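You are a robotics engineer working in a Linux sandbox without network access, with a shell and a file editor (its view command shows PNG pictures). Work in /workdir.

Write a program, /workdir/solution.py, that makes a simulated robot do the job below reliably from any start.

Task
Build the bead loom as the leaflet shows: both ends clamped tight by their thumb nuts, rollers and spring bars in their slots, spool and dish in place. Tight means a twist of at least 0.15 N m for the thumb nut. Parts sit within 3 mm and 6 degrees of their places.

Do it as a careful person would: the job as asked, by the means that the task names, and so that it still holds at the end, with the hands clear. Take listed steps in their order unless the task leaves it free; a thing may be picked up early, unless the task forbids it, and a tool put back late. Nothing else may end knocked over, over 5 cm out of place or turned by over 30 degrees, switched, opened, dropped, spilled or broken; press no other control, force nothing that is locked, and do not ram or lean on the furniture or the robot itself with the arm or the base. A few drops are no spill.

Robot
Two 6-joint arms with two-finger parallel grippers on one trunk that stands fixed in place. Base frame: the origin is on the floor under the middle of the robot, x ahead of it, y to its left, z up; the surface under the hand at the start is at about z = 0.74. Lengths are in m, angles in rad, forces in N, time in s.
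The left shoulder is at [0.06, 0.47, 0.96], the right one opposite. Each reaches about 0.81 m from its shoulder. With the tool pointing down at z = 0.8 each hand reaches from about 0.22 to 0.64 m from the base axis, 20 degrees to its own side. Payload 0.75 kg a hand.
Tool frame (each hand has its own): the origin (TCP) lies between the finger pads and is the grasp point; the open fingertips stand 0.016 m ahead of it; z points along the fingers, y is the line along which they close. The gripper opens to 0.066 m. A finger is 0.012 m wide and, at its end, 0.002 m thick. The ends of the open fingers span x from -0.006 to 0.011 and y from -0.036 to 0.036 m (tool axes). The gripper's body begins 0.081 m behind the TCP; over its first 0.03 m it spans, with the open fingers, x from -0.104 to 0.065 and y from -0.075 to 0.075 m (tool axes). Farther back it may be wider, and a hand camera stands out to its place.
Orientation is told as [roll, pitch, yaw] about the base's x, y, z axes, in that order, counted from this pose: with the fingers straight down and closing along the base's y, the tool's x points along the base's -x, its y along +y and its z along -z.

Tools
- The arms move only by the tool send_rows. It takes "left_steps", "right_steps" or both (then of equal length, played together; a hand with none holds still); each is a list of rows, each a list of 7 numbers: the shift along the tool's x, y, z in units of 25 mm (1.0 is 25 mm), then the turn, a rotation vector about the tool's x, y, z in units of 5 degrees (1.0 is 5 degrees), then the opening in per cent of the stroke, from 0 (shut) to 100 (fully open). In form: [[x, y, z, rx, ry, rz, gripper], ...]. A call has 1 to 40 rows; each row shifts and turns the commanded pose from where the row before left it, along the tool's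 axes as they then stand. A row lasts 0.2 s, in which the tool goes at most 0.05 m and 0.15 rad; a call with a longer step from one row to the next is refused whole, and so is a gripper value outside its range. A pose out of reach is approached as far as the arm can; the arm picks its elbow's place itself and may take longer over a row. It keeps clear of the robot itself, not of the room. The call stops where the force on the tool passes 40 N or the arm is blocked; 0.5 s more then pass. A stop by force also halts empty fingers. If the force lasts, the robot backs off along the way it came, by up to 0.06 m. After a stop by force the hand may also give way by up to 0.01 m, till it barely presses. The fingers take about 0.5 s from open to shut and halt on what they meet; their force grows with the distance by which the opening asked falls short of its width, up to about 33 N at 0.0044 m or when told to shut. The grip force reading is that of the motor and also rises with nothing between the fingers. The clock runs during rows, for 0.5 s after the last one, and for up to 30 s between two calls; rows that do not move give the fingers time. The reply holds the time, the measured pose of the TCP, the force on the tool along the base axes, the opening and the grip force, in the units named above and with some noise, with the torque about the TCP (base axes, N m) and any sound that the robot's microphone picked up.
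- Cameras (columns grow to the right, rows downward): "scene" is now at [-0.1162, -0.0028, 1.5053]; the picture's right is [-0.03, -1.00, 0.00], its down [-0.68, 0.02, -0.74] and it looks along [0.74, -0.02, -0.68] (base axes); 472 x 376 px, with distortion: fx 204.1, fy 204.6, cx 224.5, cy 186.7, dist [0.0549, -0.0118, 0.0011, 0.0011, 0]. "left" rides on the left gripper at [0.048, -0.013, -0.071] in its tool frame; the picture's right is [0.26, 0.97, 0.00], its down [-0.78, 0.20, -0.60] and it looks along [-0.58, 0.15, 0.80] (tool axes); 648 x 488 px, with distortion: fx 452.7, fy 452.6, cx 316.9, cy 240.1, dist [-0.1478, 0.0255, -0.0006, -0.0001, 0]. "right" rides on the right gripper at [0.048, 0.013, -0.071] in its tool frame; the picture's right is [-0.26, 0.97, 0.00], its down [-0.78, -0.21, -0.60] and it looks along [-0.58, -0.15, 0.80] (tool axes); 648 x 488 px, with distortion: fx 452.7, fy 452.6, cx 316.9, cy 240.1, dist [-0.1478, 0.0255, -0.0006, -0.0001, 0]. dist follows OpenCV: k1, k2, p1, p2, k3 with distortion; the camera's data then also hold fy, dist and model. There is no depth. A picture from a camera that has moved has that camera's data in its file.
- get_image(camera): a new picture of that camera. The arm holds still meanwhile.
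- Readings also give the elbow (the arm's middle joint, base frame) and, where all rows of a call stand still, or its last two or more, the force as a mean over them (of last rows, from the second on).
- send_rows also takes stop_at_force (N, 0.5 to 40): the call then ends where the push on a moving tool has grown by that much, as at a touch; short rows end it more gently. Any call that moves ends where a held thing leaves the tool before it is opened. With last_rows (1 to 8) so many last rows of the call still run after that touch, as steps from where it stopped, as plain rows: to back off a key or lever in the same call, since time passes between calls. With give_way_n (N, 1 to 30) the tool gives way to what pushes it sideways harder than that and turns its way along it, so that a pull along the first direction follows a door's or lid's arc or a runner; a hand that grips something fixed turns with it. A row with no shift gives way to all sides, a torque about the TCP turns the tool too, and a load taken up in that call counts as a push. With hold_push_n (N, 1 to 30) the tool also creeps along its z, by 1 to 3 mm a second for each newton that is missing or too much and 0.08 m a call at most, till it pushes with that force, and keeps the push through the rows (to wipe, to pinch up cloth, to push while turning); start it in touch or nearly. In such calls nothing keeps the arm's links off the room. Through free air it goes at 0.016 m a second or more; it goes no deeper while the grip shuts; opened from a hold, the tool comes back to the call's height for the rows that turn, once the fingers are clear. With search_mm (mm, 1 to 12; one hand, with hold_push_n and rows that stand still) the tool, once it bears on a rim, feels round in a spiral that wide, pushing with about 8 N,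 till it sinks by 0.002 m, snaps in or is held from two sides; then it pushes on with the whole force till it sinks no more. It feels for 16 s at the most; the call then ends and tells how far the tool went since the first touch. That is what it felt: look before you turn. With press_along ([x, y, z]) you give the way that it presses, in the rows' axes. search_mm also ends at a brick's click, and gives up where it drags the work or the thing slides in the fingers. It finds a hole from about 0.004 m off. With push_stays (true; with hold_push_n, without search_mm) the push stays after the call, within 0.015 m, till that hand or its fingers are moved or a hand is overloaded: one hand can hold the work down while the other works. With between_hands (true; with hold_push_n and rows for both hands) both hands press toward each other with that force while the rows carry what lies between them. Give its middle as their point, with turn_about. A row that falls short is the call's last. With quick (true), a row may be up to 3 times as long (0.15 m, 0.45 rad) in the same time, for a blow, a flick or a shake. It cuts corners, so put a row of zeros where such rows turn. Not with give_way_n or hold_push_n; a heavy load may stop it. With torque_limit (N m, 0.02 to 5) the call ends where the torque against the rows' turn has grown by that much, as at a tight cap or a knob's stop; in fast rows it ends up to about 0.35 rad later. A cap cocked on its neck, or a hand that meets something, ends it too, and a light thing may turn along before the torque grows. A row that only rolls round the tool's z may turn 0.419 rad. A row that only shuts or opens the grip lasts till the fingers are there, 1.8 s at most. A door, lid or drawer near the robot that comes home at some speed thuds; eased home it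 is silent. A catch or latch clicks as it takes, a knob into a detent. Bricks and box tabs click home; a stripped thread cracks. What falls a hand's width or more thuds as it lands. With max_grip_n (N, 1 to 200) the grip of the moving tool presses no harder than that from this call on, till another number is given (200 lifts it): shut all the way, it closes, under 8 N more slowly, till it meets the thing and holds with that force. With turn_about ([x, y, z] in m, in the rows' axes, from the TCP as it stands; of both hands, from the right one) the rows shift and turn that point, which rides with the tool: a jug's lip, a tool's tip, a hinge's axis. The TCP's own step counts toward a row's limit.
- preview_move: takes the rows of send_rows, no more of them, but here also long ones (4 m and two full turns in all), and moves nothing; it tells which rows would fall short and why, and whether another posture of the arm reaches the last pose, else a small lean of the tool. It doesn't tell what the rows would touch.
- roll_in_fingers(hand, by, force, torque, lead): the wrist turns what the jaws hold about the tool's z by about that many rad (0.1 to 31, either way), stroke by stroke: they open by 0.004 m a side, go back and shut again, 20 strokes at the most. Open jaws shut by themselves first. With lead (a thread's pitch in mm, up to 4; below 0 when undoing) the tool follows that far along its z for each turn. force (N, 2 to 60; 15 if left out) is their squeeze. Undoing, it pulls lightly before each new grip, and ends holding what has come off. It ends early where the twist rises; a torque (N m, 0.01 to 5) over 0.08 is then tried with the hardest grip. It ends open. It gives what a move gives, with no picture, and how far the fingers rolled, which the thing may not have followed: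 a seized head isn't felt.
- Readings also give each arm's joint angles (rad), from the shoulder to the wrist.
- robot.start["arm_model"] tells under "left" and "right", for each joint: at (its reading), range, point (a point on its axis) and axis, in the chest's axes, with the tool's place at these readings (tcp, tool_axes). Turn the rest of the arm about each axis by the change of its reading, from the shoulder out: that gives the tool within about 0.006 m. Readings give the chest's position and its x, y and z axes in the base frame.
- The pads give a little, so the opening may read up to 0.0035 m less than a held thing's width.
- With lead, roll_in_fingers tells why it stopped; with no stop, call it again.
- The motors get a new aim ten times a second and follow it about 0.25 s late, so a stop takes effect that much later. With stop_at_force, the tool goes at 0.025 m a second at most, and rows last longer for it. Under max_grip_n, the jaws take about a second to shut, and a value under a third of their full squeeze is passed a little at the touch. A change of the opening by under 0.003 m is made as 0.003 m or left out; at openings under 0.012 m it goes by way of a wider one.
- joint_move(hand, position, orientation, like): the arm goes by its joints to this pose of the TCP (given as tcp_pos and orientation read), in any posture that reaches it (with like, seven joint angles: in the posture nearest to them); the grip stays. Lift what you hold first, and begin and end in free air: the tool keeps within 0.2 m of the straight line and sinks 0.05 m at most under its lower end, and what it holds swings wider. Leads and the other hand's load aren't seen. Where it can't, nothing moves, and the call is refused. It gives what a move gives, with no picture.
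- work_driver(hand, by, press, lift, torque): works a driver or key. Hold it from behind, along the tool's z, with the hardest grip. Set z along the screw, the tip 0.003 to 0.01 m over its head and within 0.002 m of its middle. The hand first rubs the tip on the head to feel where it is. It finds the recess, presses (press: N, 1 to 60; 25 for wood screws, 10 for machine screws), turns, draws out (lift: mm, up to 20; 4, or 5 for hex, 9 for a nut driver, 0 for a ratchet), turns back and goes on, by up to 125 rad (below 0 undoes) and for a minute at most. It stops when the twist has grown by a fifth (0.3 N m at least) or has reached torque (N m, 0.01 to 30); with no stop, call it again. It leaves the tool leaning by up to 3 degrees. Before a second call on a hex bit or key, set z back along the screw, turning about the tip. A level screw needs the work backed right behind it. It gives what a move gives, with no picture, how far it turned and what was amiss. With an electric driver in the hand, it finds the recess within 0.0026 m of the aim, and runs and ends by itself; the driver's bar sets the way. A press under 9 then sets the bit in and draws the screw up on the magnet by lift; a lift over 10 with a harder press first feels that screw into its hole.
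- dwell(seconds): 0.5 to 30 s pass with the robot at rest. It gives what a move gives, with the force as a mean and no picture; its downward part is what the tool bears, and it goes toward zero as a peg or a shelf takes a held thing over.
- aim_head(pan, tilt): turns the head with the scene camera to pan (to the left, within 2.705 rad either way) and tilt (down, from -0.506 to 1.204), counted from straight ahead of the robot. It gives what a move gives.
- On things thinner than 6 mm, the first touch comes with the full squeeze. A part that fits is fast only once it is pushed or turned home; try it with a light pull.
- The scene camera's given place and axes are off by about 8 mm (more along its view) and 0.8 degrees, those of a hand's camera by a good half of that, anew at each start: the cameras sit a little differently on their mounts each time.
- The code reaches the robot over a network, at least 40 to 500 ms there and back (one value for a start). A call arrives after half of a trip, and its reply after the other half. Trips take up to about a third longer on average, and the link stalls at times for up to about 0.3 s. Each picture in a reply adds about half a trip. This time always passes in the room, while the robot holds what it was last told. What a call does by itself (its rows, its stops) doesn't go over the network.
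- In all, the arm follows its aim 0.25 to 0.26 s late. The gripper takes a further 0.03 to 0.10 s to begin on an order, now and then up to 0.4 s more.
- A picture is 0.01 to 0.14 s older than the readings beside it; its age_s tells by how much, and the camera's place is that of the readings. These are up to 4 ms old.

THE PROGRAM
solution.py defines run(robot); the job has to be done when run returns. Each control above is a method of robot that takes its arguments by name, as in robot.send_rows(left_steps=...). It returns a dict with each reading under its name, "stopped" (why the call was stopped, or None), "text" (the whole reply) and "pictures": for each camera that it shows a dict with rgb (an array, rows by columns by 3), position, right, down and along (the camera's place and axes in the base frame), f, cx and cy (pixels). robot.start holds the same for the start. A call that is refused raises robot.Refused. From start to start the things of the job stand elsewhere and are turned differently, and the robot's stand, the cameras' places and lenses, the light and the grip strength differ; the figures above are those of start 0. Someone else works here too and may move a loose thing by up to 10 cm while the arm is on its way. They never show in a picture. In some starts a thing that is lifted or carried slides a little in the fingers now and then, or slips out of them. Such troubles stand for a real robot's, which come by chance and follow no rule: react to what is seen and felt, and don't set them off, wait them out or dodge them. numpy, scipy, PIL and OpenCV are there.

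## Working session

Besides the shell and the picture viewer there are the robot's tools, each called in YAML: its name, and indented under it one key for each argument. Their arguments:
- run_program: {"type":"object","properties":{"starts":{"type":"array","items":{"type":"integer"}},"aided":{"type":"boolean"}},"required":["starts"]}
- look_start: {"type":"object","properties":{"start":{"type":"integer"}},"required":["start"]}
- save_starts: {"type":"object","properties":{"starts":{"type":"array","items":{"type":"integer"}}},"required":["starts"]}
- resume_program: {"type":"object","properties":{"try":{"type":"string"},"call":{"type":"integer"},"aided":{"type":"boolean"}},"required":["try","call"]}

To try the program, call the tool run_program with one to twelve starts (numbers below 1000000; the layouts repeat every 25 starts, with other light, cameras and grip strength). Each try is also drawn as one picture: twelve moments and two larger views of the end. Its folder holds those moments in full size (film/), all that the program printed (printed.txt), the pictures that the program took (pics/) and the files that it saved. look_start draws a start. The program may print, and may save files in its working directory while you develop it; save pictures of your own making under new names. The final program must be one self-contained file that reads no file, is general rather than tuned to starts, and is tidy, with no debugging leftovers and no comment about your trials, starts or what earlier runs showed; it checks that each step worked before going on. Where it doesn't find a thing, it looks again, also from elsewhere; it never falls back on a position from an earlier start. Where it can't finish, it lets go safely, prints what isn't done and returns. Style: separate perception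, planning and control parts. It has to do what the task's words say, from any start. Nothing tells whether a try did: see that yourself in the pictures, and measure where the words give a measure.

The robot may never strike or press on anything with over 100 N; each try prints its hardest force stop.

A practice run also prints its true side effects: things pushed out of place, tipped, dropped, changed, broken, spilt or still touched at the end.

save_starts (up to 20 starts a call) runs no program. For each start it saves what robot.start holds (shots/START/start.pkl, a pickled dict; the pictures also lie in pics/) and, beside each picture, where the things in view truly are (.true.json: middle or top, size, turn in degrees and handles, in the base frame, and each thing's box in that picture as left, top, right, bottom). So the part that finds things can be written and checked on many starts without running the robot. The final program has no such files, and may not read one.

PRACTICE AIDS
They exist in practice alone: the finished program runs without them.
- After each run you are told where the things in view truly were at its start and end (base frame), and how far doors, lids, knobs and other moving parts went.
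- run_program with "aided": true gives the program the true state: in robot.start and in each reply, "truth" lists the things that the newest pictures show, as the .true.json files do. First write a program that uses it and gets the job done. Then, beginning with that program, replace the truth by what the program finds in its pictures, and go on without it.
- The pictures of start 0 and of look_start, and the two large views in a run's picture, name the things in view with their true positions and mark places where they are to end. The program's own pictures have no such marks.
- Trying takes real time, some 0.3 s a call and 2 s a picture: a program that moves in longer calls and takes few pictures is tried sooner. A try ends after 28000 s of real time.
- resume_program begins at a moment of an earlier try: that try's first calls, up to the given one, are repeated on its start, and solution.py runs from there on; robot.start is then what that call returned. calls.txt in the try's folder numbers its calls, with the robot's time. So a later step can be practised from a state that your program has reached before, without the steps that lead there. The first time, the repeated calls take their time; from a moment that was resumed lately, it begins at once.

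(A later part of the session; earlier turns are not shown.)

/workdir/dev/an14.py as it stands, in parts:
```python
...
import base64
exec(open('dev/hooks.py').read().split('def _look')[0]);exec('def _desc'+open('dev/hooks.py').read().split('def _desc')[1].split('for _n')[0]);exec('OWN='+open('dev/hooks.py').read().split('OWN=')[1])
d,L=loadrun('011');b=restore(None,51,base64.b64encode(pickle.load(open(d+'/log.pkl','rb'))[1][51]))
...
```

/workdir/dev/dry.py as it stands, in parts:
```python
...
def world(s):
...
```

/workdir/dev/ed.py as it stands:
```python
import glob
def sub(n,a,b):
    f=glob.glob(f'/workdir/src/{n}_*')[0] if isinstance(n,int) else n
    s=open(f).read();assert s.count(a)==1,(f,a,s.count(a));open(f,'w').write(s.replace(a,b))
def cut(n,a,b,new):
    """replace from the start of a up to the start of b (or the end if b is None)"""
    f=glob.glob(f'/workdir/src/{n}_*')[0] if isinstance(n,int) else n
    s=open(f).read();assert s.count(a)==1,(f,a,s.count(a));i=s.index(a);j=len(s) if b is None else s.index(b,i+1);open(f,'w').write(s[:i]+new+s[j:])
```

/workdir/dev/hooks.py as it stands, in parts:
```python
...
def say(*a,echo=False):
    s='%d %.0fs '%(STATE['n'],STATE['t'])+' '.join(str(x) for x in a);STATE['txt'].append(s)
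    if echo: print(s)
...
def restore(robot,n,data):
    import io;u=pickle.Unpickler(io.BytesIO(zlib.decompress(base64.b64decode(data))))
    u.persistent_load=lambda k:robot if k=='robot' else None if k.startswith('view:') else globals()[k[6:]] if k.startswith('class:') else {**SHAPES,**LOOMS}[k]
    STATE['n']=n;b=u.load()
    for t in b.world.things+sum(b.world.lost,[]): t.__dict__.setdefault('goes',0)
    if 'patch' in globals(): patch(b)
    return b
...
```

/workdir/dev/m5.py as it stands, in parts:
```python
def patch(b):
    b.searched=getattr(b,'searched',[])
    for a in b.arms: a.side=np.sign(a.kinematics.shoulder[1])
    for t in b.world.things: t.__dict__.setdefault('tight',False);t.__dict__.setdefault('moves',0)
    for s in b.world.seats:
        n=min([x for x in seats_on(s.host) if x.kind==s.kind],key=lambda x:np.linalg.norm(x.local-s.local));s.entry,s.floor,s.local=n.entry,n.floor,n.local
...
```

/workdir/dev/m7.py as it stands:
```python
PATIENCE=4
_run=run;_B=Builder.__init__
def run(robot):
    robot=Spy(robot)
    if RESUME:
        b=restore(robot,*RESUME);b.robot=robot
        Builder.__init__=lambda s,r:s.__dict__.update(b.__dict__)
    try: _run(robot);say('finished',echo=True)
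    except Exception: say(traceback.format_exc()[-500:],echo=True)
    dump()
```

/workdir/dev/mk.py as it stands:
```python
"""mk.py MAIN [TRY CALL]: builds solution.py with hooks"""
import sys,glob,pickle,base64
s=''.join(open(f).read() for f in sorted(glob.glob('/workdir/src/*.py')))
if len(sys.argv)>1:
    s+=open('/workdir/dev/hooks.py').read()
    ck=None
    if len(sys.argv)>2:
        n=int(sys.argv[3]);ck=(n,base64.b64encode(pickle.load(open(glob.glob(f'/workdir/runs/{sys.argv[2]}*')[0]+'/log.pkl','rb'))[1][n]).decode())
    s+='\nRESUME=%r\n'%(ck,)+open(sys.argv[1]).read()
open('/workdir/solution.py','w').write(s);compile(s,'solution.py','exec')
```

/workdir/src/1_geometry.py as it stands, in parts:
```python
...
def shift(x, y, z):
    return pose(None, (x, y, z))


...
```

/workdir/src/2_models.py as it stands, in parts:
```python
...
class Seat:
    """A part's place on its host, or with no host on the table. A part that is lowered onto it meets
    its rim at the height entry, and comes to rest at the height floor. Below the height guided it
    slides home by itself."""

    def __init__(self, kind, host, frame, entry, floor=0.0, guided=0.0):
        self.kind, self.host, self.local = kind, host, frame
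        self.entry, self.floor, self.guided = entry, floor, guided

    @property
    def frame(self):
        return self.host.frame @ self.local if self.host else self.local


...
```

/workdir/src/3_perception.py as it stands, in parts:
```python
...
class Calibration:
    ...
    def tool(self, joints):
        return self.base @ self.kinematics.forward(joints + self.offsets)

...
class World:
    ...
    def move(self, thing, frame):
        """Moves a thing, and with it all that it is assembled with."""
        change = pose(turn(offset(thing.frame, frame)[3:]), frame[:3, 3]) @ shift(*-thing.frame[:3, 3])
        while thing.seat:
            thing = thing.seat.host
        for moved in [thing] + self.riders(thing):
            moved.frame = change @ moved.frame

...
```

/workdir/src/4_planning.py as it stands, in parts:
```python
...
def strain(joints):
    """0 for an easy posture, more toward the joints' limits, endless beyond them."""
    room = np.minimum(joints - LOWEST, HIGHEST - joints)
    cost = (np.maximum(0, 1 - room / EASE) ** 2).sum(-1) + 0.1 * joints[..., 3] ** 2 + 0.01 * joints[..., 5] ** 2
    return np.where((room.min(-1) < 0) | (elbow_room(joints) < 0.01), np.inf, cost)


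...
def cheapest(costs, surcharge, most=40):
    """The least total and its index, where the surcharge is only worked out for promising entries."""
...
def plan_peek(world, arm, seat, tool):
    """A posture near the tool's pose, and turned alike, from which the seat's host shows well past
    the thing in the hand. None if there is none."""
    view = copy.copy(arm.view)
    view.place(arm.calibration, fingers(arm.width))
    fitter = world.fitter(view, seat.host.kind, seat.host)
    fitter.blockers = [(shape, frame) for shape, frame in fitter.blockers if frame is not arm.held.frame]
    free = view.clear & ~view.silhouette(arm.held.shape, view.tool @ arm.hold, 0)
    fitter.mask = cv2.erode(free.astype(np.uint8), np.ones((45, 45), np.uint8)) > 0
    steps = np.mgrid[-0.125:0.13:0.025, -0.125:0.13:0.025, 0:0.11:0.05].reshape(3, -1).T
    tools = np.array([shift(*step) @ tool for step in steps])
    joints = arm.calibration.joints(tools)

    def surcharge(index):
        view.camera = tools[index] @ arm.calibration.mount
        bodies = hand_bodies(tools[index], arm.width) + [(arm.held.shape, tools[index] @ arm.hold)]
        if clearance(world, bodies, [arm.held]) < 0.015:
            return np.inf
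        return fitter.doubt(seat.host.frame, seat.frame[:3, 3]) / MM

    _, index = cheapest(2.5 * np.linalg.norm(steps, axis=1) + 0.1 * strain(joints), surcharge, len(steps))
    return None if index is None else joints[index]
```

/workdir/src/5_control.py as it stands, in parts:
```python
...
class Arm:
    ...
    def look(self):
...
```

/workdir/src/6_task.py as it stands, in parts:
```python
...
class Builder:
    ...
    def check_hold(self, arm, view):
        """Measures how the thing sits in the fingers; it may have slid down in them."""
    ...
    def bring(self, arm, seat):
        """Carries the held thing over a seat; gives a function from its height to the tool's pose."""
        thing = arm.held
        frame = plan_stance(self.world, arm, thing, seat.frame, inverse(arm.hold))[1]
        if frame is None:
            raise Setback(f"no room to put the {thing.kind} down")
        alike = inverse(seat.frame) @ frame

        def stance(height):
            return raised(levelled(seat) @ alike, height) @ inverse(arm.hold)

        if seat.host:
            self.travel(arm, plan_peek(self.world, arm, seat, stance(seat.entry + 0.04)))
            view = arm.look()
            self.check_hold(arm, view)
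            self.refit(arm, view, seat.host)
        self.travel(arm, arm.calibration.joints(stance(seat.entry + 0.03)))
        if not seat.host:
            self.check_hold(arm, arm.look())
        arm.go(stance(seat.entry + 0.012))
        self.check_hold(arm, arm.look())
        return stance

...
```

View /tmp/m.png

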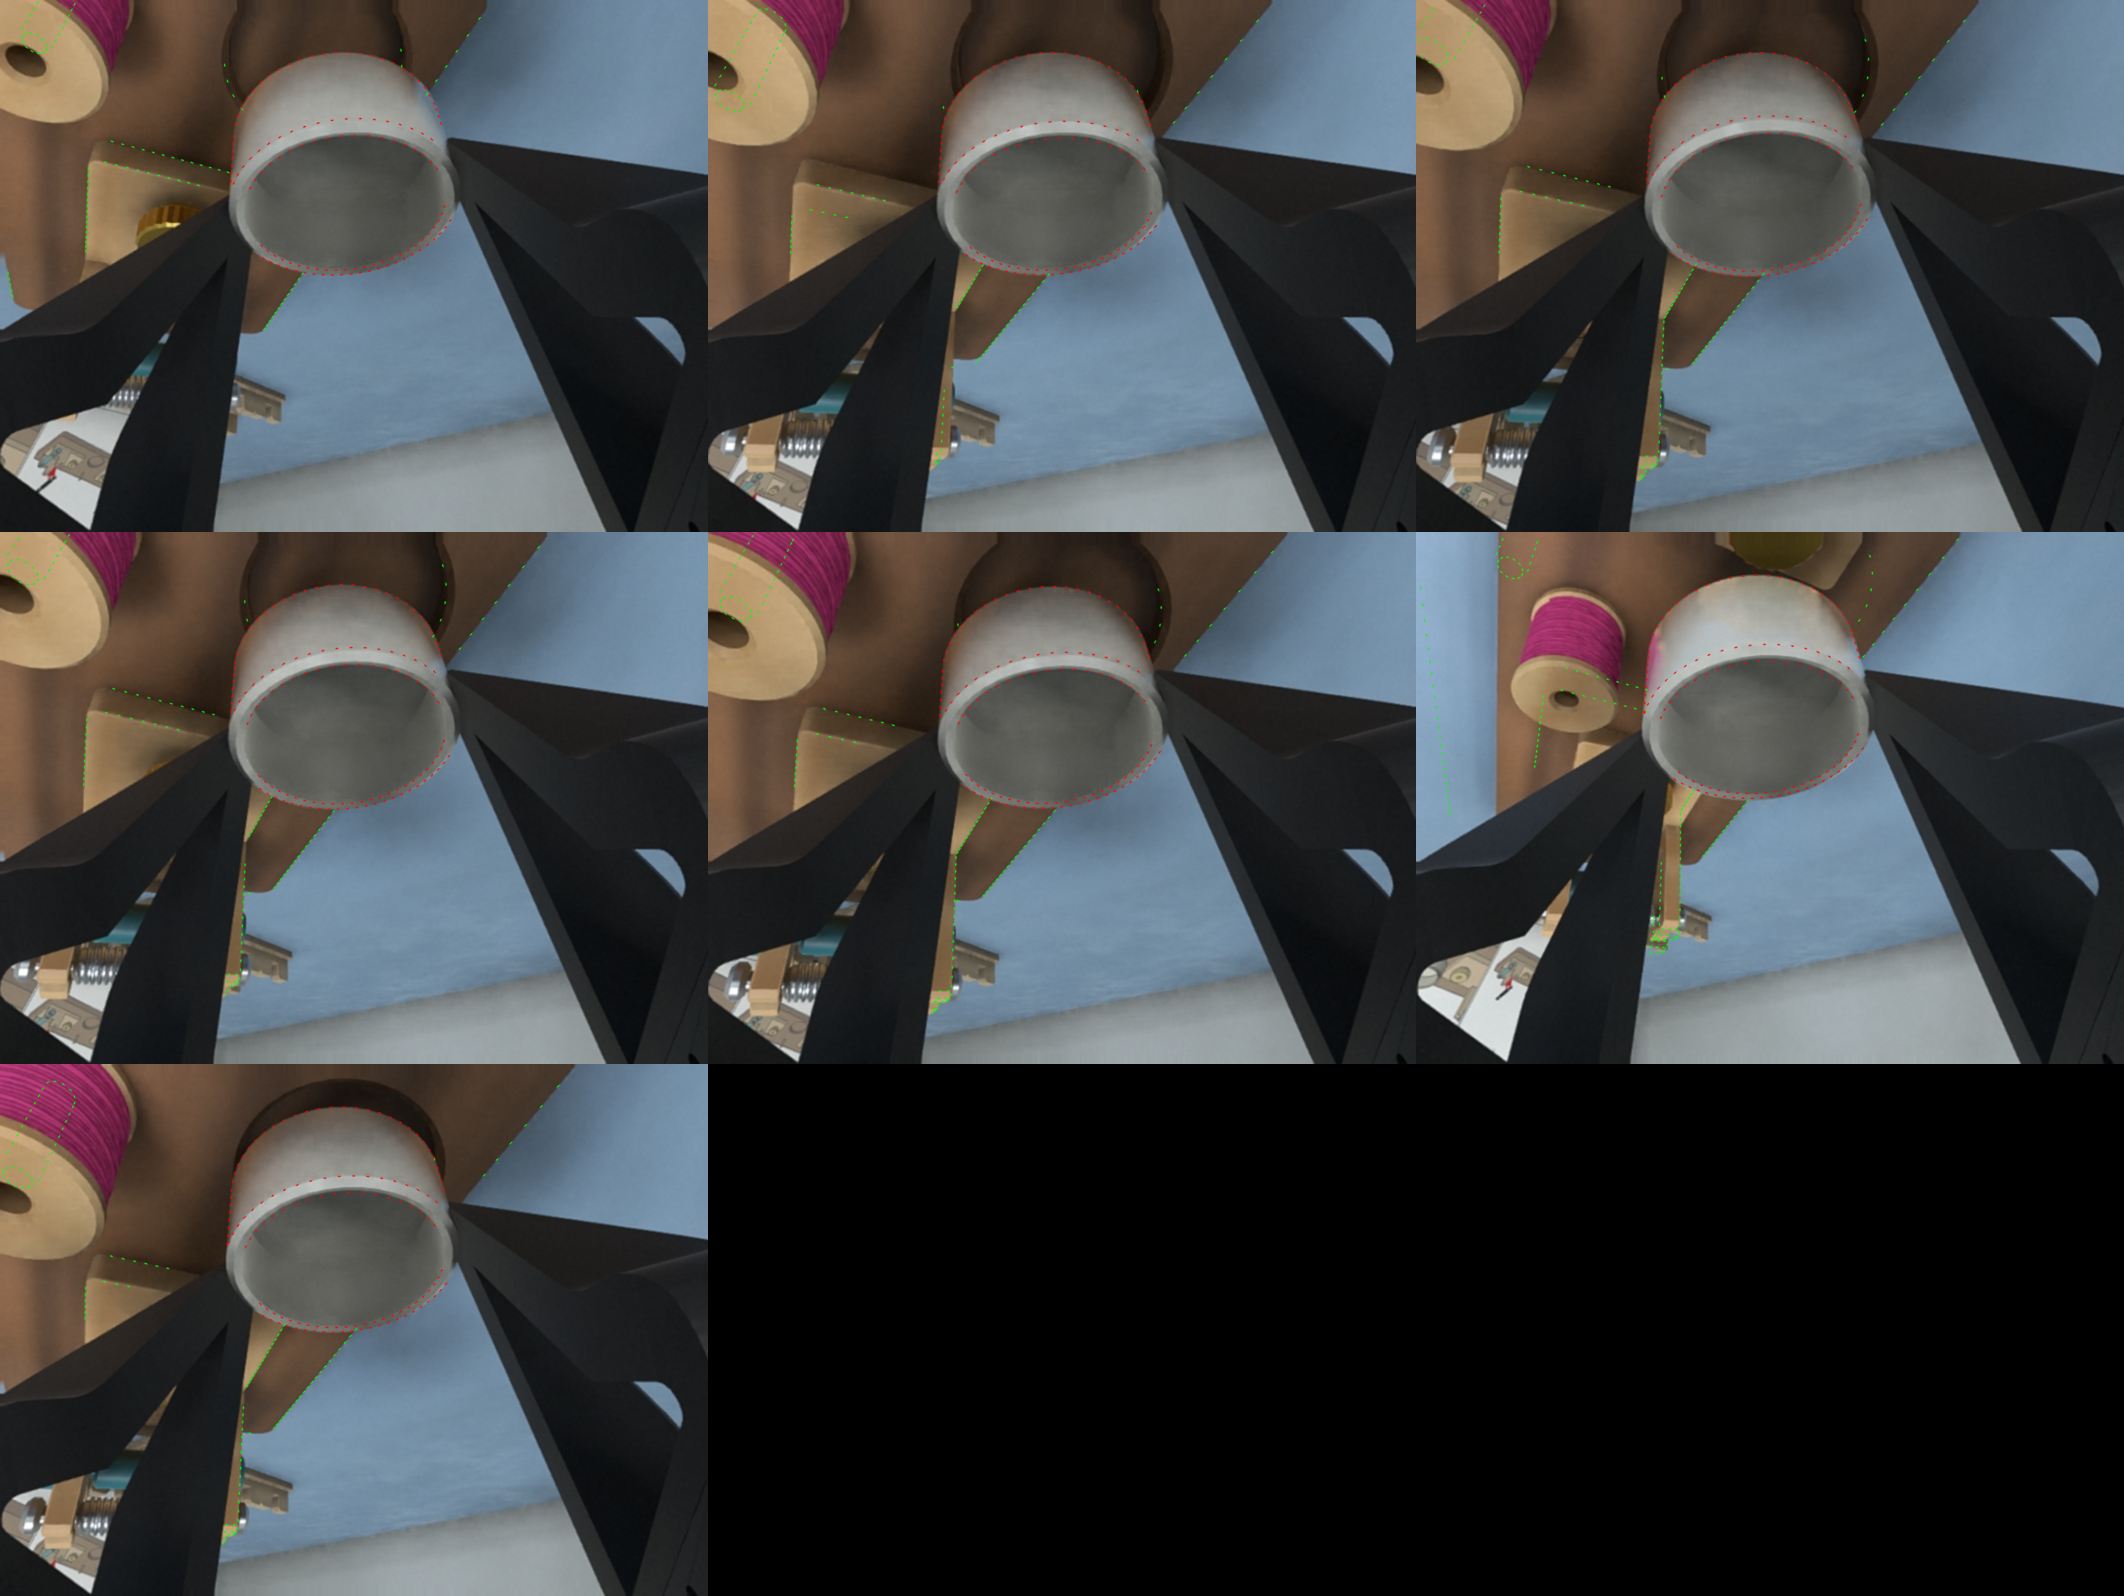

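```bash
cd /workdir; cp -r src src_bak_044; cd dev; cat > e_tmp.py <<'E'
from ed import *
sub(2,'''    slides home by itself."""
''','''    slides home by itself. Peeks are the places from which a loaded hand has looked at it."""
''')
sub(2,'''        self.entry, self.floor, self.guided = entry, floor, guided
''','''        self.entry, self.floor, self.guided, self.peeks = entry, floor, guided, []
''')
sub(4,'''    the thing in the hand. None if there is none."""''','''    the thing in the hand, away from earlier peeks. None if there is none."""''')
sub(4,'''    _, index = cheapest(2.5 * np.linalg.norm(steps, axis=1) + 0.1 * strain(joints), surcharge, len(steps))
''','''    repeats = sum(np.linalg.norm(tools[:, :3, 3] - place, axis=1) < 0.06 for place in seat.peeks)
    _, index = cheapest(2.5 * np.linalg.norm(steps, axis=1) + 0.1 * strain(joints) + repeats, surcharge, len(steps))
''')
sub(6,'''            view = arm.look()
            self.check_hold(arm, view)
''','''            view = arm.look()
            seat.peeks.append(view.tool[:3, 3])
            self.check_hold(arm, view)
''')
sub('hooks.py',"    if 'patch' in globals(): patch(b)","    for t in b.world.seats+[t.seat for t in b.world.things if t.seat]: t.__dict__.setdefault('peeks',[])\n    if 'patch' in globals(): patch(b)")
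E
python e_tmp.py; grep -n "CHECKPOINT" /workdir/runs/044_start221/log.txt | tail -4; cat m20.py
```

```text
566:425 865s CHECKPOINT
605:454 907s CHECKPOINT
642:481 946s CHECKPOINT
680:509 992s CHECKPOINT
class Enough(BaseException): pass
PATIENCE=3
_adv=Builder.advance
def advance(b):
    if 'end' not in b.undone(): raise Enough
    return _adv(b)
Builder.advance=advance
wrap_(World,'locate',lambda w,r,views,kind,p:say('LOCATE',len(views),kind,p*1e3,None if r is None else (r[:3,3]*1e3,r[2,:3])))
_run=run
class Fresh(Spy):
    def __getattr__(s,k): return s.__dict__['st'] if k=='start' else Spy.__getattr__(s,k)
def run(robot):
    R=Fresh(robot);a=robot.get_image(camera='left');c=robot.get_image(camera='right')
    R.__dict__['st']={**robot.start,**c,'pictures':{**a['pictures'],**c['pictures']}};STATE['n']=72
    try: _run(R)
    except Enough: say('ends placed',echo=True)
    except Exception: say(traceback.format_exc()[-500:],echo=True)
    dump()
```

```bash
cd /workdir; cat > dev/m21.py <<'E'
def patch(b):
    B=b.world.board;b.world.move(B,B.frame@shift(-0.009,0,0))
_ins=Builder.insert
def insert(b,arm,seat,stance):
    STATE['k']=STATE.get('k',0)+1
    if STATE['k']<3: say('skip insert',arm.tool[:3,3]*1e3,[(p*1e3).round() for p in seat.peeks]);return False
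    return _ins(b,arm,seat,stance)
Builder.insert=insert
E
cat dev/m7.py >> dev/m21.py; python dev/mk.py dev/m21.py 044_start221 509
```

```text
(no output)
```

resume_program:
  try: "044_start221"
  call: 509

```text
start 221: the program ran to its end; ended at 1069 s after 44 calls; force stops 0; side effects: none; picture: runs/045_start221/film.png
truly, at the start (base frame, m): bead loom board middle [0.462, 0.04, 0.763], turned 173.0 degrees; bead loom end middle [0.42, 0.304, 0.771], turned 126.0 degrees; warp roller middle [0.618, 0.321, 0.756], turned -90.0 degrees; spring bar middle [0.617, 0.283, 0.755], turned -90.0 degrees; bead loom end middle [0.431, -0.187, 0.771], turned 41.0 degrees; warp roller middle [0.617, 0.245, 0.756], turned -90.0 degrees; spring bar middle [0.617, 0.207, 0.755], turned -90.0 degrees; bead dish middle [0.577, -0.094, 0.751], turned -104.0 degrees; warp spool middle [0.645, -0.132, 0.757], turned -134.0 degrees; thumb nut middle [0.588, -0.193, 0.747], turned -45.0 degrees; thumb nut middle [0.522, -0.322, 0.747], turned -172.0 degrees; roller rest middle [0.617, 0.263, 0.752], turned -90.0 degrees
truly, at the end (base frame, m): bead loom board middle [0.386, 0.049, 0.763], turned -138.0 degrees; bead loom end middle [0.311, -0.02, 0.791], turned -138.0 degrees; warp roller middle [0.492, 0.146, 0.79], turned -137.0 degrees; spring bar middle [0.469, 0.124, 0.816], turned -137.0 degrees; bead loom end middle [0.461, 0.118, 0.791], turned 43.0 degrees; warp roller middle [0.279, -0.049, 0.79], turned -138.0 degrees; spring bar middle [0.304, -0.028, 0.816], turned -138.0 degrees; bead dish middle [0.368, 0.068, 0.764], turned -61.0 degrees; warp spool middle [0.41, 0.022, 0.777], turned -91.0 degrees; thumb nut middle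 [0.433, 0.092, 0.777], turned -56.0 degrees; thumb nut middle [0.339, 0.006, 0.777], turned -176.0 degrees; roller rest middle [0.614, 0.264, 0.752], turned -89.0 degrees
553 1069s finished
```

```bash
cd /workdir; grep "loom\|skip\|INSERT\|RELEASE\|SETB" runs/045_start221/log.txt | cut -c1-200; python dev/mk.py; python -m pyflakes solution.py; tail -20 solution.py; cp solution.py final_046.py; cat dev/tol.py
```

```text
522 1012s   fit 522 loom01  m0.59 e0.63 p0.60 s0.16 [ 0.28  0.99 -0.31  0.52 -0.17  0.15]
525 1018s skip insert [377.42  74.1  798.01] [array([352.,   1., 882.])]
527 1022s   fit 527 loom01  m0.56 e0.63 p0.86 s0.11 [-0.24 -0.58 -0.11  0.29  0.41  0.13]
530 1026s skip insert [377.49  75.07 800.71] [array([352.,   1., 882.]), array([378.,  73., 820.])]
532 1032s   fit 532 loom01  m0.45 e0.55 p1.00 s0.06 [ 1.42  1.62  2.2   0.35  0.03 -0.15]
532 1032s   fit 532 loom01  m0.73 e0.89 p1.00 s0.06 [-8.37 -7.57  1.97 -0.14  0.53 -0.3 ]
532 1032s   fit 532 loom01  m0.73 e0.89 p1.00 s0.06 [ 0.13  0.14  1.79 -0.04  0.53  0.  ]
535 1040s INSERT right dish[369.4  68.7 754.9] 
539 1044s RELEASE right dish[369.3  70.  755. ]
544 1052s   fit 544 loom01  m0.82 e0.82 p0.95 s0.24 [ 1.31  1.35 -0.17  0.17 -0.4  -0.01]
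546 1054s   fit 546 loom01  m0.83 e0.83 p0.84 s0.68 [-0.07  0.48  0.07  0.25 -0.15  0.17]
549 1061s   fit 549 loom01  m0.77 e0.77 p0.62 s0.44 [ 0.79 -0.47  0.23 -0.36  0.02  0.18]
551 1064s   fit 551 loom01  m0.72 e0.74 p0.71 s0.18 [-1.08  0.83  1.12  0.35  0.12  0.06]
                step()
        except (Setback, self.robot.Refused) as setback:
            print("setback:", setback)
            return False
        return True


def run(robot):
    builder = Builder(robot)
    done, furthest, failures = builder.attempt(builder.work), 0, 0
    while not done and failures < PATIENCE:
        done = builder.attempt(builder.recover, builder.work)
        failures = 0 if builder.progress() > furthest else failures + 1
        furthest = max(furthest, builder.progress())
    if not done:
        builder.attempt(builder.recover)
        builder.attempt(builder.let_go)
        print("not done:", ", ".join(builder.undone()) or "the last check")
    for arm in builder.arms:
        builder.attempt(functools.partial(builder.park, arm))
"""Checks reported true end poses against the seats. Rows: start board(x y yaw) then kind x y z yaw ..."""
import sys, numpy as np
SEATS={'e':[(102,0,791),(-102,0,791)],'r':[(144.15,0,790),(-144.15,0,790)],'b':[(112.1,0,816),(-112.1,0,816)],
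       'n':[(64,0,777),(-64,0,777)],'d':[(0,-26,764)],'s':[(0,36,777)]}
for line in sys.stdin:
    if not line.strip(): continue
    head,*parts=line.strip().split(';')
    s,bx,by,ba=map(float,head.split()); a=np.radians(ba); R=np.array([[np.cos(a),np.sin(a)],[-np.sin(a),np.cos(a)]])
    worst=(0,'');wa=0;used=set()
    for p in parts:
        k,*v=p.split();v=list(map(float,v));loc=np.r_[R@(np.array(v[:2])-[bx,by]),v[2]]
        d=[np.linalg.norm(loc-q) for q in SEATS[k]];i=int(np.argmin(d));used.add((k,i));worst=max(worst,(round(d[i],1),k))
        if k in 'erb':
            e=(v[3]-ba-(180*i if k=='e' else 0));m=360 if k=='e' else 180;wa=max(wa,abs((e+m/2)%m-m/2))
    print(int(s),'seats filled',len(used),'worst mm',worst,'worst deg',wa)
python3.13: No module named pyflakes
```

run_program:
  starts: [224,225,226,227,228,229,230,231,232,233,234,235]

```text
start 224: the program ran to its end; ended at 1145 s after 542 calls; force stops 0; side effects: none; picture: runs/046_start224/film.png
truly, at the start (base frame, m): bead loom board middle [0.453, 0.007, 0.763], turned 19.0 degrees; bead loom end middle [0.343, 0.205, 0.771], turned 106.0 degrees; warp roller middle [0.647, 0.366, 0.756], turned -106.0 degrees; spring bar middle [0.637, 0.329, 0.755], turned -106.0 degrees; bead loom end middle [0.587, -0.332, 0.771], turned -20.0 degrees; warp roller middle [0.626, 0.293, 0.756], turned -106.0 degrees; spring bar middle [0.615, 0.256, 0.755], turned -106.0 degrees; bead dish middle [0.756, -0.258, 0.751], turned 117.0 degrees; warp spool middle [0.654, -0.178, 0.757], turned -95.0 degrees; thumb nut middle [0.562, -0.173, 0.747], turned -116.0 degrees; thumb nut middle [0.501, -0.162, 0.747], turned -9.0 degrees; roller rest middle [0.631, 0.311,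 0.752], turned -106.0 degrees
truly, at the end (base frame, m): bead loom board middle [0.417, 0.076, 0.763], turned 37.0 degrees; bead loom end middle [0.498, 0.138, 0.791], turned 37.0 degrees; warp roller middle [0.531, 0.163, 0.79], turned -143.0 degrees; spring bar middle [0.506, 0.144, 0.816], turned -143.0 degrees; bead loom end middle [0.336, 0.015, 0.791], turned -142.0 degrees; warp roller middle [0.303, -0.012, 0.79], turned -142.0 degrees; spring bar middle [0.329, 0.008, 0.816], turned -142.0 degrees; bead dish middle [0.433, 0.056, 0.764], turned -157.0 degrees; warp spool middle [0.395, 0.105, 0.777], turned -59.0 degrees; thumb nut middle [0.468, 0.115, 0.777], turned -64.0 degrees; thumb nut middle [0.366, 0.037, 0.777], turned -22.0 degrees; roller rest middle [0.632, 0.312, 0.752], turned -106.0 degrees
setback: the left arm was stopped: stopped in row 9 (left hand): the held thing left the tool; the commanded pose is now the measured one
setback: the left arm was stopped: stopped in row 9 (left hand): the held thing left the tool; the commanded pose is now the measured one

start 225: the program ran to its end; ended at 1157 s after 550 calls; force stops 0; side effects: none; picture: runs/046_start225/film.png
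truly, at the start (base frame, m): bead loom board middle [0.461, 0.059, 0.763], turned 20.0 degrees; bead loom end middle [0.42, 0.29, 0.771], turned -43.0 degrees; warp roller middle [0.576, 0.346, 0.756], turned -71.0 degrees; spring bar middle [0.589, 0.31, 0.755], turned -71.0 degrees; bead loom end middle [0.45, -0.17, 0.771], turned -40.0 degrees; warp roller middle [0.601, 0.274, 0.756], turned -71.0 degrees; spring bar middle [0.613, 0.238, 0.755], turned -71.0 degrees; bead dish middle [0.614, -0.265, 0.751], turned 75.0 degrees; warp spool middle [0.705, -0.302, 0.757], turned 59.0 degrees; thumb nut middle [0.624, -0.117, 0.747], turned -116.0 degrees; thumb nut middle [0.586, -0.199, 0.747], turned -154.0 degrees; roller rest middle [0.595, 0.292, 0.752], turned -71.0 degrees
truly, at the end (base frame, m): bead loom board middle [0.442, 0.064, 0.763], turned 34.0 degrees; bead loom end middle [0.359, 0.006, 0.791], turned -146.0 degrees; warp roller middle [0.324, -0.018, 0.79], turned -146.0 degrees; spring bar middle [0.351, 0.0, 0.816], turned -146.0 degrees; bead loom end middle [0.526, 0.122, 0.791], turned 34.0 degrees; warp roller middle [0.561, 0.144, 0.79], turned -146.0 degrees; spring bar middle [0.535, 0.127, 0.816], turned 34.0 degrees; bead dish middle [0.458, 0.043, 0.764], turned 120.0 degrees; warp spool middle [0.422, 0.093, 0.777], turned 104.0 degrees; thumb nut middle [0.495, 0.1, 0.777], turned -150.0 degrees; thumb nut middle [0.39, 0.028, 0.777], turned 168.0 degrees; roller rest middle [0.591, 0.294, 0.752], turned -71.0 degrees
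setback: the fingers slid off the nut

start 226: the program ran to its end; ended at 958 s after 501 calls; force stops 0; side effects: none; picture: runs/046_start226/film.png
truly, at the start (base frame, m): bead loom board middle [0.468, -0.02, 0.763], turned 171.0 degrees; bead loom end middle [0.436, 0.263, 0.771], turned 175.0 degrees; warp roller middle [0.586, 0.295, 0.756], turned -103.0 degrees; spring bar middle [0.577, 0.258, 0.755], turned -103.0 degrees; bead loom end middle [0.35, -0.258, 0.771], turned 52.0 degrees; warp roller middle [0.569, 0.221, 0.756], turned -103.0 degrees; spring bar middle [0.561, 0.184, 0.755], turned -103.0 degrees; bead dish middle [0.52, -0.342, 0.751], turned 7.0 degrees; warp spool middle [0.62, -0.156, 0.757], turned 44.0 degrees; thumb nut middle [0.519, -0.145, 0.747], turned 143.0 degrees; thumb nut middle [0.542, -0.211, 0.747], turned -132.0 degrees
truly, at the end (base frame, m): bead loom board middle [0.333, 0.116, 0.763], turned 113.0 degrees; bead loom end middle [0.374, 0.022, 0.791], turned -67.0 degrees; warp roller middle [0.278, 0.249, 0.79], turned -67.0 degrees; spring bar middle [0.29, 0.219, 0.816], turned -67.0 degrees; bead loom end middle [0.293, 0.21, 0.791], turned 113.0 degrees; warp roller middle [0.389, -0.017, 0.79], turned -67.0 degrees; spring bar middle [0.377, 0.013, 0.816], turned -67.0 degrees; bead dish middle [0.357, 0.126, 0.764], turned 161.0 degrees; warp spool middle [0.3, 0.102, 0.777], turned 77.0 degrees; thumb nut middle [0.358, 0.057, 0.777], turned 147.0 degrees; thumb nut middle [0.308, 0.175, 0.777], turned -34.0 degrees; roller rest middle [0.568, 0.243, 0.752], turned -103.0 degrees

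start 227: the program ran to its end; ended at 1328 s after 681 calls; force stops 0; side effects: none; picture: runs/046_start227/film.png
truly, at the start (base frame, m): bead loom board middle [0.452, 0.047, 0.763], turned -22.0 degrees; bead loom end middle [0.375, 0.254, 0.771], turned -34.0 degrees; warp roller middle [0.603, 0.355, 0.756], turned -93.0 degrees; spring bar middle [0.601, 0.317, 0.755], turned -93.0 degrees; bead loom end middle [0.419, -0.149, 0.771], turned 3.0 degrees; warp roller middle [0.599, 0.279, 0.756], turned -93.0 degrees; spring bar middle [0.597, 0.241, 0.755], turned -93.0 degrees; bead dish middle [0.652, -0.363, 0.751], turned -71.0 degrees; warp spool middle [0.631, -0.155, 0.757], turned -97.0 degrees; thumb nut middle [0.551, -0.117, 0.747], turned -84.0 degrees; thumb nut middle [0.584, -0.278, 0.747], turned -128.0 degrees; roller rest middle [0.6, 0.297, 0.752], turned -93.0 degrees
truly, at the end (base frame, m): bead loom board middle [0.396, 0.068, 0.763], turned 42.0 degrees; bead loom end middle [0.321, -0.001, 0.791], turned -138.0 degrees; warp roller middle [0.503, 0.164, 0.79], turned -137.0 degrees; spring bar middle [0.479, 0.143, 0.816], turned -137.0 degrees; bead loom end middle [0.472, 0.136, 0.791], turned 43.0 degrees; warp roller middle [0.29, -0.029, 0.79], turned -138.0 degrees; spring bar middle [0.314, -0.008, 0.816], turned -138.0 degrees; bead dish middle [0.414, 0.049, 0.764], turned -8.0 degrees; warp spool middle [0.372, 0.094, 0.777], turned -45.0 degrees; thumb nut middle [0.443, 0.111, 0.777], turned -62.0 degrees; thumb nut middle [0.349, 0.025, 0.777], turned -148.0 degrees; roller rest middle [0.599, 0.295, 0.752], turned -93.0 degrees
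setback: the left arm was stopped: stopped in row 33 (left hand): the held thing left the tool; the commanded pose is now the measured one

start 228: the program ran to its end; ended at 1359 s after 625 calls; force stops 0; side effects: none; picture: runs/046_start228/film.png
truly, at the start (base frame, m): bead loom board middle [0.467, 0.02, 0.763], turned 28.0 degrees; bead loom end middle [0.406, 0.262, 0.771], turned 76.0 degrees; warp roller middle [0.623, 0.341, 0.756], turned -99.0 degrees; spring bar middle [0.618, 0.304, 0.755], turned -99.0 degrees; bead loom end middle [0.364, -0.212, 0.771], turned -53.0 degrees; warp roller middle [0.612, 0.266, 0.756], turned -99.0 degrees; spring bar middle [0.606, 0.229, 0.755], turned -99.0 degrees; bead dish middle [0.737, -0.216, 0.751], turned 179.0 degrees; warp spool middle [0.685, -0.156, 0.757], turned 172.0 degrees; thumb nut middle [0.473, -0.201, 0.747], turned 145.0 degrees; thumb nut middle [0.54, -0.196, 0.747], turned -143.0 degrees; roller rest middle [0.614, 0.284, 0.752], turned -99.0 degrees
truly, at the end (base frame, m): bead loom board middle [0.412, 0.052, 0.763], turned 32.0 degrees; bead loom end middle [0.499, 0.106, 0.791], turned 32.0 degrees; warp roller middle [0.291, -0.026, 0.79], turned -148.0 degrees; spring bar middle [0.318, -0.008, 0.816], turned -148.0 degrees; bead loom end middle [0.326, -0.003, 0.791], turned -148.0 degrees; warp roller middle [0.534, 0.128, 0.79], turned -148.0 degrees; spring bar middle [0.508, 0.111, 0.816], turned -148.0 degrees; bead dish middle [0.426, 0.03, 0.764], turned -89.0 degrees; warp spool middle [0.393, 0.082, 0.777], turned 161.0 degrees; thumb nut middle [0.466, 0.086, 0.777], turned -122.0 degrees; thumb nut middle [0.358, 0.017, 0.777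], turned -180.0 degrees; roller rest middle [0.611, 0.286, 0.752], turned -97.0 degrees
setback: the left arm was stopped: stopped in row 29 (left hand): the held thing left the tool; the commanded pose is now the measured one

start 229: the program ran to its end; ended at 941 s after 493 calls; force stops 0; side effects: none; picture: runs/046_start229/film.png
truly, at the start (base frame, m): bead loom board middle [0.478, 0.11, 0.763], turned 91.0 degrees; bead loom end middle [0.346, 0.377, 0.771], turned 3.0 degrees; warp roller middle [0.63, 0.406, 0.756], turned -78.0 degrees; spring bar middle [0.638, 0.369, 0.755], turned -78.0 degrees; bead loom end middle [0.415, -0.258, 0.771], turned -20.0 degrees; warp roller middle [0.646, 0.332, 0.756], turned -78.0 degrees; bead dish middle [0.649, -0.2, 0.751], turned -82.0 degrees; warp spool middle [0.549, -0.137, 0.757], turned -74.0 degrees; thumb nut middle [0.577, 0.066, 0.747], turned -142.0 degrees; thumb nut middle [0.513, -0.217, 0.747], turned 148.0 degrees
truly, at the end (base frame, m): bead loom board middle [0.424, 0.07, 0.763], turned 49.0 degrees; bead loom end middle [0.492, 0.146, 0.791], turned 49.0 degrees; warp roller middle [0.329, -0.039, 0.79], turned -132.0 degrees; spring bar middle [0.499, 0.153, 0.816], turned -131.0 degrees; bead loom end middle [0.357, -0.007, 0.791], turned -132.0 degrees; warp roller middle [0.52, 0.177, 0.79], turned -131.0 degrees; spring bar middle [0.35, -0.015, 0.816], turned -132.0 degrees; bead dish middle [0.444, 0.053, 0.764], turned -34.0 degrees; warp spool middle [0.397, 0.094, 0.777], turned -16.0 degrees; thumb nut middle [0.466, 0.118, 0.777], turned -149.0 degrees; thumb nut middle [0.382, 0.022, 0.777], turned 136.0 degrees; loom peg middle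 [0.469, -0.688, 0.776], turned -90.0 degrees; roller rest middle [0.645, 0.352, 0.752], turned -77.0 degrees; loom peg middle [0.513, -0.688, 0.776], turned -90.0 degrees; loom peg middle [0.469, -0.732, 0.776], turned -90.0 degrees

start 230: the program ran to its end; ended at 1352 s after 665 calls; force stops 0; side effects: none; picture: runs/046_start230/film.png
truly, at the start (base frame, m): bead loom board middle [0.509, 0.035, 0.763], turned 165.0 degrees; bead loom end middle [0.379, 0.308, 0.771], turned 148.0 degrees; warp roller middle [0.567, 0.356, 0.756], turned -113.0 degrees; spring bar middle [0.552, 0.321, 0.755], turned -113.0 degrees; bead loom end middle [0.371, -0.3, 0.771], turned -22.0 degrees; warp roller middle [0.537, 0.286, 0.756], turned -113.0 degrees; spring bar middle [0.522, 0.252, 0.755], turned -113.0 degrees; bead dish middle [0.577, -0.253, 0.751], turned 6.0 degrees; warp spool middle [0.55, -0.123, 0.757], turned 15.0 degrees; thumb nut middle [0.494, -0.24, 0.747], turned -105.0 degrees; thumb nut middle [0.435, -0.163, 0.747], turned 163.0 degrees; roller rest middle [0.544, 0.303, 0.752], turned -113.0 degrees
truly, at the end (base frame, m): bead loom board middle [0.406, 0.062, 0.763], turned -147.0 degrees; bead loom end middle [0.32, 0.006, 0.791], turned -146.0 degrees; warp roller middle [0.526, 0.14, 0.79], turned -147.0 degrees; spring bar middle [0.5, 0.123, 0.816], turned -147.0 degrees; bead loom end middle [0.491, 0.118, 0.791], turned 33.0 degrees; warp roller middle [0.286, -0.018, 0.79], turned -146.0 degrees; spring bar middle [0.312, 0.0, 0.816], turned -146.0 degrees; bead dish middle [0.392, 0.084, 0.764], turned 58.0 degrees; warp spool middle [0.426, 0.032, 0.777], turned 26.0 degrees; thumb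 nut middle [0.459, 0.097, 0.777], turned 133.0 degrees; thumb nut middle [0.352, 0.027, 0.777], turned 98.0 degrees; roller rest middle [0.542, 0.305, 0.752], turned -113.0 degrees

start 231: the program ran to its end; ended at 1515 s after 801 calls; force stops 0; side effects: none; picture: runs/046_start231/film.png
truly, at the start (base frame, m): bead loom board middle [0.454, 0.058, 0.763], turned -22.0 degrees; bead loom end middle [0.472, 0.302, 0.771], turned -61.0 degrees; warp roller middle [0.637, 0.374, 0.756], turned -104.0 degrees; spring bar middle [0.628, 0.337, 0.755], turned -104.0 degrees; bead loom end middle [0.355, -0.239, 0.771], turned 12.0 degrees; warp roller middle [0.619, 0.3, 0.756], turned -104.0 degrees; spring bar middle [0.61, 0.263, 0.755], turned -104.0 degrees; bead dish middle [0.577, -0.319, 0.751], turned 16.0 degrees; warp spool middle [0.579, -0.111, 0.757], turned 101.0 degrees; thumb nut middle [0.495, -0.179, 0.747], turned 77.0 degrees; thumb nut middle [0.551, -0.202, 0.747], turned -124.0 degrees
truly, at the end (base frame, m): bead loom board middle [0.433, 0.087, 0.763], turned 34.0 degrees; bead loom end middle [0.348, 0.031, 0.791], turned -146.0 degrees; warp roller middle [0.313, 0.007, 0.79], turned -146.0 degrees; spring bar middle [0.34, 0.025, 0.816], turned -146.0 degrees; bead loom end middle [0.518, 0.144, 0.791], turned 34.0 degrees; warp roller middle [0.553, 0.166, 0.79], turned -146.0 degrees; spring bar middle [0.527, 0.148, 0.816], turned -146.0 degrees; bead dish middle [0.448, 0.065, 0.764], turned 92.0 degrees; warp spool middle [0.413, 0.117, 0.777], turned 163.0 degrees; thumb nut middle [0.38, 0.052, 0.777], turned 30.0 degrees; thumb nut middle [0.486, 0.123, 0.777], turned -97.0 degrees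; roller rest middle [0.622, 0.322, 0.752], turned -104.0 degrees
setback: the dish isn't in its place

start 232: the program ran to its end; ended at 1293 s after 654 calls; force stops 0; side effects: none; picture: runs/046_start232/film.png
truly, at the start (base frame, m): bead loom board middle [0.444, 0.067, 0.763], turned -21.0 degrees; bead loom end middle [0.452, 0.323, 0.771], turned -60.0 degrees; warp roller middle [0.61, 0.342, 0.756], turned -90.0 degrees; spring bar middle [0.61, 0.304, 0.755], turned -90.0 degrees; bead loom end middle [0.405, -0.13, 0.771], turned -52.0 degrees; warp roller middle [0.61, 0.266, 0.756], turned -90.0 degrees; spring bar middle [0.61, 0.228, 0.755], turned -90.0 degrees; bead dish middle [0.606, -0.294, 0.751], turned -108.0 degrees; warp spool middle [0.567, -0.179, 0.757], turned 56.0 degrees; thumb nut middle [0.498, -0.164, 0.747], turned 46.0 degrees; thumb nut middle [0.478, -0.315, 0.747], turned 145.0 degrees
truly, at the end (base frame, m): bead loom board middle [0.411, 0.068, 0.763], turned 39.0 degrees; bead loom end middle [0.332, 0.003, 0.791], turned -140.0 degrees; warp roller middle [0.301, -0.024, 0.79], turned -140.0 degrees; spring bar middle [0.325, -0.004, 0.816], turned -140.0 degrees; bead loom end middle [0.49, 0.133, 0.791], turned 39.0 degrees; warp roller middle [0.523, 0.158, 0.79], turned -141.0 degrees; spring bar middle [0.498, 0.138, 0.816], turned -141.0 degrees; bead dish middle [0.428, 0.048, 0.764], turned -59.0 degrees; warp spool middle [0.388, 0.096, 0.777], turned 85.0 degrees; thumb nut middle [0.362, 0.027, 0.777], turned 134.0 degrees; thumb nut middle [0.461, 0.108, 0.777], turned 33.0 degrees; roller rest middle [0.609, 0.286, 0.752], turned -89.0 degrees
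setback: no room to grip the end
setback: the left arm was stopped: stopped in row 34 (left hand): the held thing left the tool; the commanded pose is now the measured one

start 233: the program ran to its end; ended at 1276 s after 583 calls; force stops 0; side effects: none; picture: runs/046_start233/film.png
truly, at the start (base frame, m): bead loom board middle [0.403, 0.105, 0.763], turned 73.0 degrees; bead loom end middle [0.408, 0.407, 0.771], turned 113.0 degrees; warp roller middle [0.593, 0.327, 0.756], turned -90.0 degrees; spring bar middle [0.593, 0.289, 0.755], turned -90.0 degrees; bead loom end middle [0.464, -0.193, 0.771], turned 3.0 degrees; warp roller middle [0.593, 0.251, 0.756], turned -90.0 degrees; spring bar middle [0.593, 0.213, 0.755], turned -90.0 degrees; bead dish middle [0.697, -0.159, 0.751], turned 153.0 degrees; warp spool middle [0.583, 0.024, 0.757], turned 125.0 degrees; thumb nut middle [0.614, -0.149, 0.747], turned 106.0 degrees; thumb nut middle [0.573, -0.261, 0.747], turned 22.0 degrees; roller rest middle [0.593, 0.27, 0.752], turned -90.0 degrees
truly, at the end (base frame, m): bead loom board middle [0.365, 0.096, 0.763], turned 64.0 degrees; bead loom end middle [0.41, 0.188, 0.791], turned 64.0 degrees; warp roller middle [0.429, 0.225, 0.79], turned -116.0 degrees; spring bar middle [0.415, 0.197, 0.816], turned -116.0 degrees; bead loom end middle [0.32, 0.005, 0.791], turned -116.0 degrees; warp roller middle [0.302, -0.033, 0.79], turned -116.0 degrees; spring bar middle [0.316, -0.005, 0.816], turned -117.0 degrees; bead dish middle [0.388, 0.085, 0.764], turned -133.0 degrees; warp spool middle [0.333, 0.112, 0.777], turned -10.0 degrees; thumb nut middle [0.393, 0.154, 0.777], turned 59.0 degrees; thumb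 nut middle [0.337, 0.039, 0.777], turned 15.0 degrees; roller rest middle [0.594, 0.27, 0.752], turned -90.0 degrees; loom peg middle [0.469, -0.688, 0.776], turned -90.0 degrees; loom peg middle [0.513, -0.688, 0.776], turned -90.0 degrees; loom peg middle [0.469, -0.732, 0.776], turned -90.0 degrees

start 234: the program ran to its end; ended at 1187 s after 606 calls; force stops 0; side effects: none; picture: runs/046_start234/film.png
truly, at the start (base frame, m): bead loom board middle [0.418, 0.055, 0.763], turned 156.0 degrees; bead loom end middle [0.383, 0.25, 0.771], turned 160.0 degrees; warp roller middle [0.616, 0.383, 0.756], turned -92.0 degrees; spring bar middle [0.615, 0.345, 0.755], turned -92.0 degrees; bead loom end middle [0.393, -0.168, 0.771], turned 72.0 degrees; warp roller middle [0.614, 0.307, 0.756], turned -92.0 degrees; spring bar middle [0.612, 0.269, 0.755], turned -92.0 degrees; bead dish middle [0.605, -0.172, 0.751], turned -154.0 degrees; warp spool middle [0.564, -0.336, 0.757], turned -101.0 degrees; thumb nut middle [0.484, -0.103, 0.747], turned -101.0 degrees; thumb nut middle [0.506, -0.312, 0.747], turned 149.0 degrees
truly, at the end (base frame, m): bead loom board middle [0.394, 0.056, 0.763], turned -142.0 degrees; bead loom end middle [0.313, -0.006, 0.791], turned -143.0 degrees; warp roller middle [0.508, 0.143, 0.79], turned -142.0 degrees; spring bar middle [0.305, -0.013, 0.816], turned -143.0 degrees; bead loom end middle [0.475, 0.118, 0.791], turned 38.0 degrees; warp roller middle [0.28, -0.032, 0.79], turned -143.0 degrees; spring bar middle [0.484, 0.124, 0.816], turned -142.0 degrees; bead dish middle [0.378, 0.077, 0.764], turned -96.0 degrees; warp spool middle [0.416, 0.027, 0.777], turned -63.0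 degrees; thumb nut middle [0.445, 0.095, 0.777], turned -149.0 degrees; thumb nut middle [0.343, 0.017, 0.777], turned 98.0 degrees; roller rest middle [0.614, 0.325, 0.752], turned -91.0 degrees

start 235: the program ran to its end; ended at 1023 s after 555 calls; force stops 0; side effects: none; picture: runs/046_start235/film.png
truly, at the start (base frame, m): bead loom board middle [0.47, 0.079, 0.763], turned -168.0 degrees; bead loom end middle [0.489, 0.318, 0.771], turned 176.0 degrees; warp roller middle [0.619, 0.389, 0.756], turned -100.0 degrees; spring bar middle [0.613, 0.352, 0.755], turned -100.0 degrees; bead loom end middle [0.365, -0.283, 0.771], turned -121.0 degrees; warp roller middle [0.606, 0.314, 0.756], turned -100.0 degrees; spring bar middle [0.6, 0.277, 0.755], turned -100.0 degrees; bead dish middle [0.531, -0.222, 0.751], turned 53.0 degrees; warp spool middle [0.634, -0.207, 0.757], turned -23.0 degrees; thumb nut middle [0.502, -0.05, 0.747], turned -62.0 degrees; thumb nut middle [0.495, -0.299, 0.747], turned 55.0 degrees
truly, at the end (base frame, m): bead loom board middle [0.427, 0.078, 0.763], turned -146.0 degrees; bead loom end middle [0.342, 0.021, 0.791], turned -147.0 degrees; warp roller middle [0.547, 0.157, 0.79], turned -146.0 degrees; spring bar middle [0.334, 0.016, 0.816], turned -147.0 degrees; bead loom end middle [0.512, 0.135, 0.791], turned 33.0 degrees; warp roller middle [0.308, -0.002, 0.79], turned -147.0 degrees; spring bar middle [0.52, 0.14, 0.816], turned -147.0 degrees; bead dish middle [0.413, 0.1, 0.764], turned 146.0 degrees; warp spool middle [0.447, 0.048, 0.777], turned 10.0 degrees; thumb nut middle [0.374, 0.043, 0.777], turned -83.0 degrees; thumb nut middle [0.48, 0.114, 0.777], turned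 173.0 degrees; roller rest middle [0.606, 0.334, 0.752], turned -99.0 degrees
```

```bash
cd /workdir; python dev/tol.py <<'E'
224 417 76 37; e 498 138 791 37; r 531 163 790 -143; b 506 144 816 -143; e 336 15 791 -142; r 303 -12 790 -142; b 329 8 816 -142; d 433 56 764; s 395 105 777; n 468 115 777; n 366 37 777
225 442 64 34; e 359 6 791 -146; r 324 -18 790 -146; b 351 0 816 -146; e 526 122 791 34; r 561 144 790 -146; b 535 127 816 34; d 458 43 764; s 422 93 777; n 495 100 777; n 390 28 777
226 333 116 113; e 374 22 791 -67; r 278 249 790 -67; b 290 219 816 -67; e 293 210 791 113; r 389 -17 790 -67; b 377 13 816 -67; d 357 126 764; s 300 102 777; n 358 57 777; n 308 175 777
227 396 68 42; e 321 -1 791 -138; r 503 164 790 -137; b 479 143 816 -137; e 472 136 791 43; r 290 -29 790 -138; b 314 -8 816 -138; d 414 49 764; s 372 94 777; n 443 111 777; n 349 25 777
228 412 52 32; e 499 106 791 32; r 291 -26 790 -148; b 318 -8 816 -148; e 326 -3 791 -148; r 534 128 790 -148; b 508 111 816 -148; d 426 30 764; s 393 82 777; n 466 86 777; n 358 17 777
229 424 70 49; e 492 146 791 49; r 329 -39 790 -132; b 499 153 816 -131; e 357 -7 791 -132; r 520 177 790 -131; b 350 -15 816 -132; d 444 53 764; s 397 94 777; n 466 118 777; n 382 22 777
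230 406 62 -147; e 320 6 791 -146; r 526 140 790 -147; b 500 123 816 -147; e 491 118 791 33; r 286 -18 790 -146; b 312 0 816 -146; d 392 84 764; s 426 32 777; n 459 97 777; n 352 27 777
231 433 87 34; e 348 31 791 -146; r 313 7 790 -146; b 340 25 816 -146; e 518 144 791 34; r 553 166 790 -146; b 527 148 816 -146; d 448 65 764; s 413 117 777; n 380 52 777; n 486 123 777
232 411 68 39; e 332 3 791 -140; r 301 -24 790 -140; b 325 -4 816 -140; e 490 133 791 39; r 523 158 790 -141; b 498 138 816 -141; d 428 48 764; s 388 96 777; n 362 27 777; n 461 108 777
233 365 96 64; e 410 188 791 64; r 429 225 790 -116; b 415 197 816 -116; e 320 5 791 -116; r 302 -33 790 -116; b 316 -5 816 -117; d 388 85 764; s 333 112 777; n 393 154 777; n 337 39 777
234 394 56 -142; e 313 -6 791 -143; r 508 143 790 -142; b 305 -13 816 -143; e 475 118 791 38; r 280 -32 790 -143; b 484 124 816 -142; d 378 77 764; s 416 27 777; n 445 95 777; n 343 17 777
235 427 78 -146; e 342 21 791 -147; r 547 157 790 -146; b 334 16 816 -147; e 512 135 791 33; r 308 -2 790 -147; b 520 140 816 -147; d 413 100 764; s 447 48 777; n 374 43 777; n 480 114 777
E
```

```text
224 seats filled 10 worst mm (np.float64(1.7), 'r') worst deg 1.0
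225 seats filled 10 worst mm (np.float64(2.3), 'b') worst deg 0
226 seats filled 10 worst mm (np.float64(1.4), 'r') worst deg 0
227 seats filled 10 worst mm (np.float64(1.6), 'b') worst deg 1.0
228 seats filled 10 worst mm (np.float64(2.0), 'r') worst deg 0
229 seats filled 10 worst mm (np.float64(2.3), 'r') worst deg 1.0
230 seats filled 10 worst mm (np.float64(1.7), 'r') worst deg 1.0
231 seats filled 10 worst mm (np.float64(2.0), 'b') worst deg 0
232 seats filled 10 worst mm (np.float64(2.4), 'r') worst deg 1.0
233 seats filled 10 worst mm (np.float64(1.0), 'r') worst deg 1.0
234 seats filled 10 worst mm (np.float64(1.9), 'b') worst deg 1.0
235 seats filled 10 worst mm (np.float64(1.7), 'r') worst deg 1.0
```

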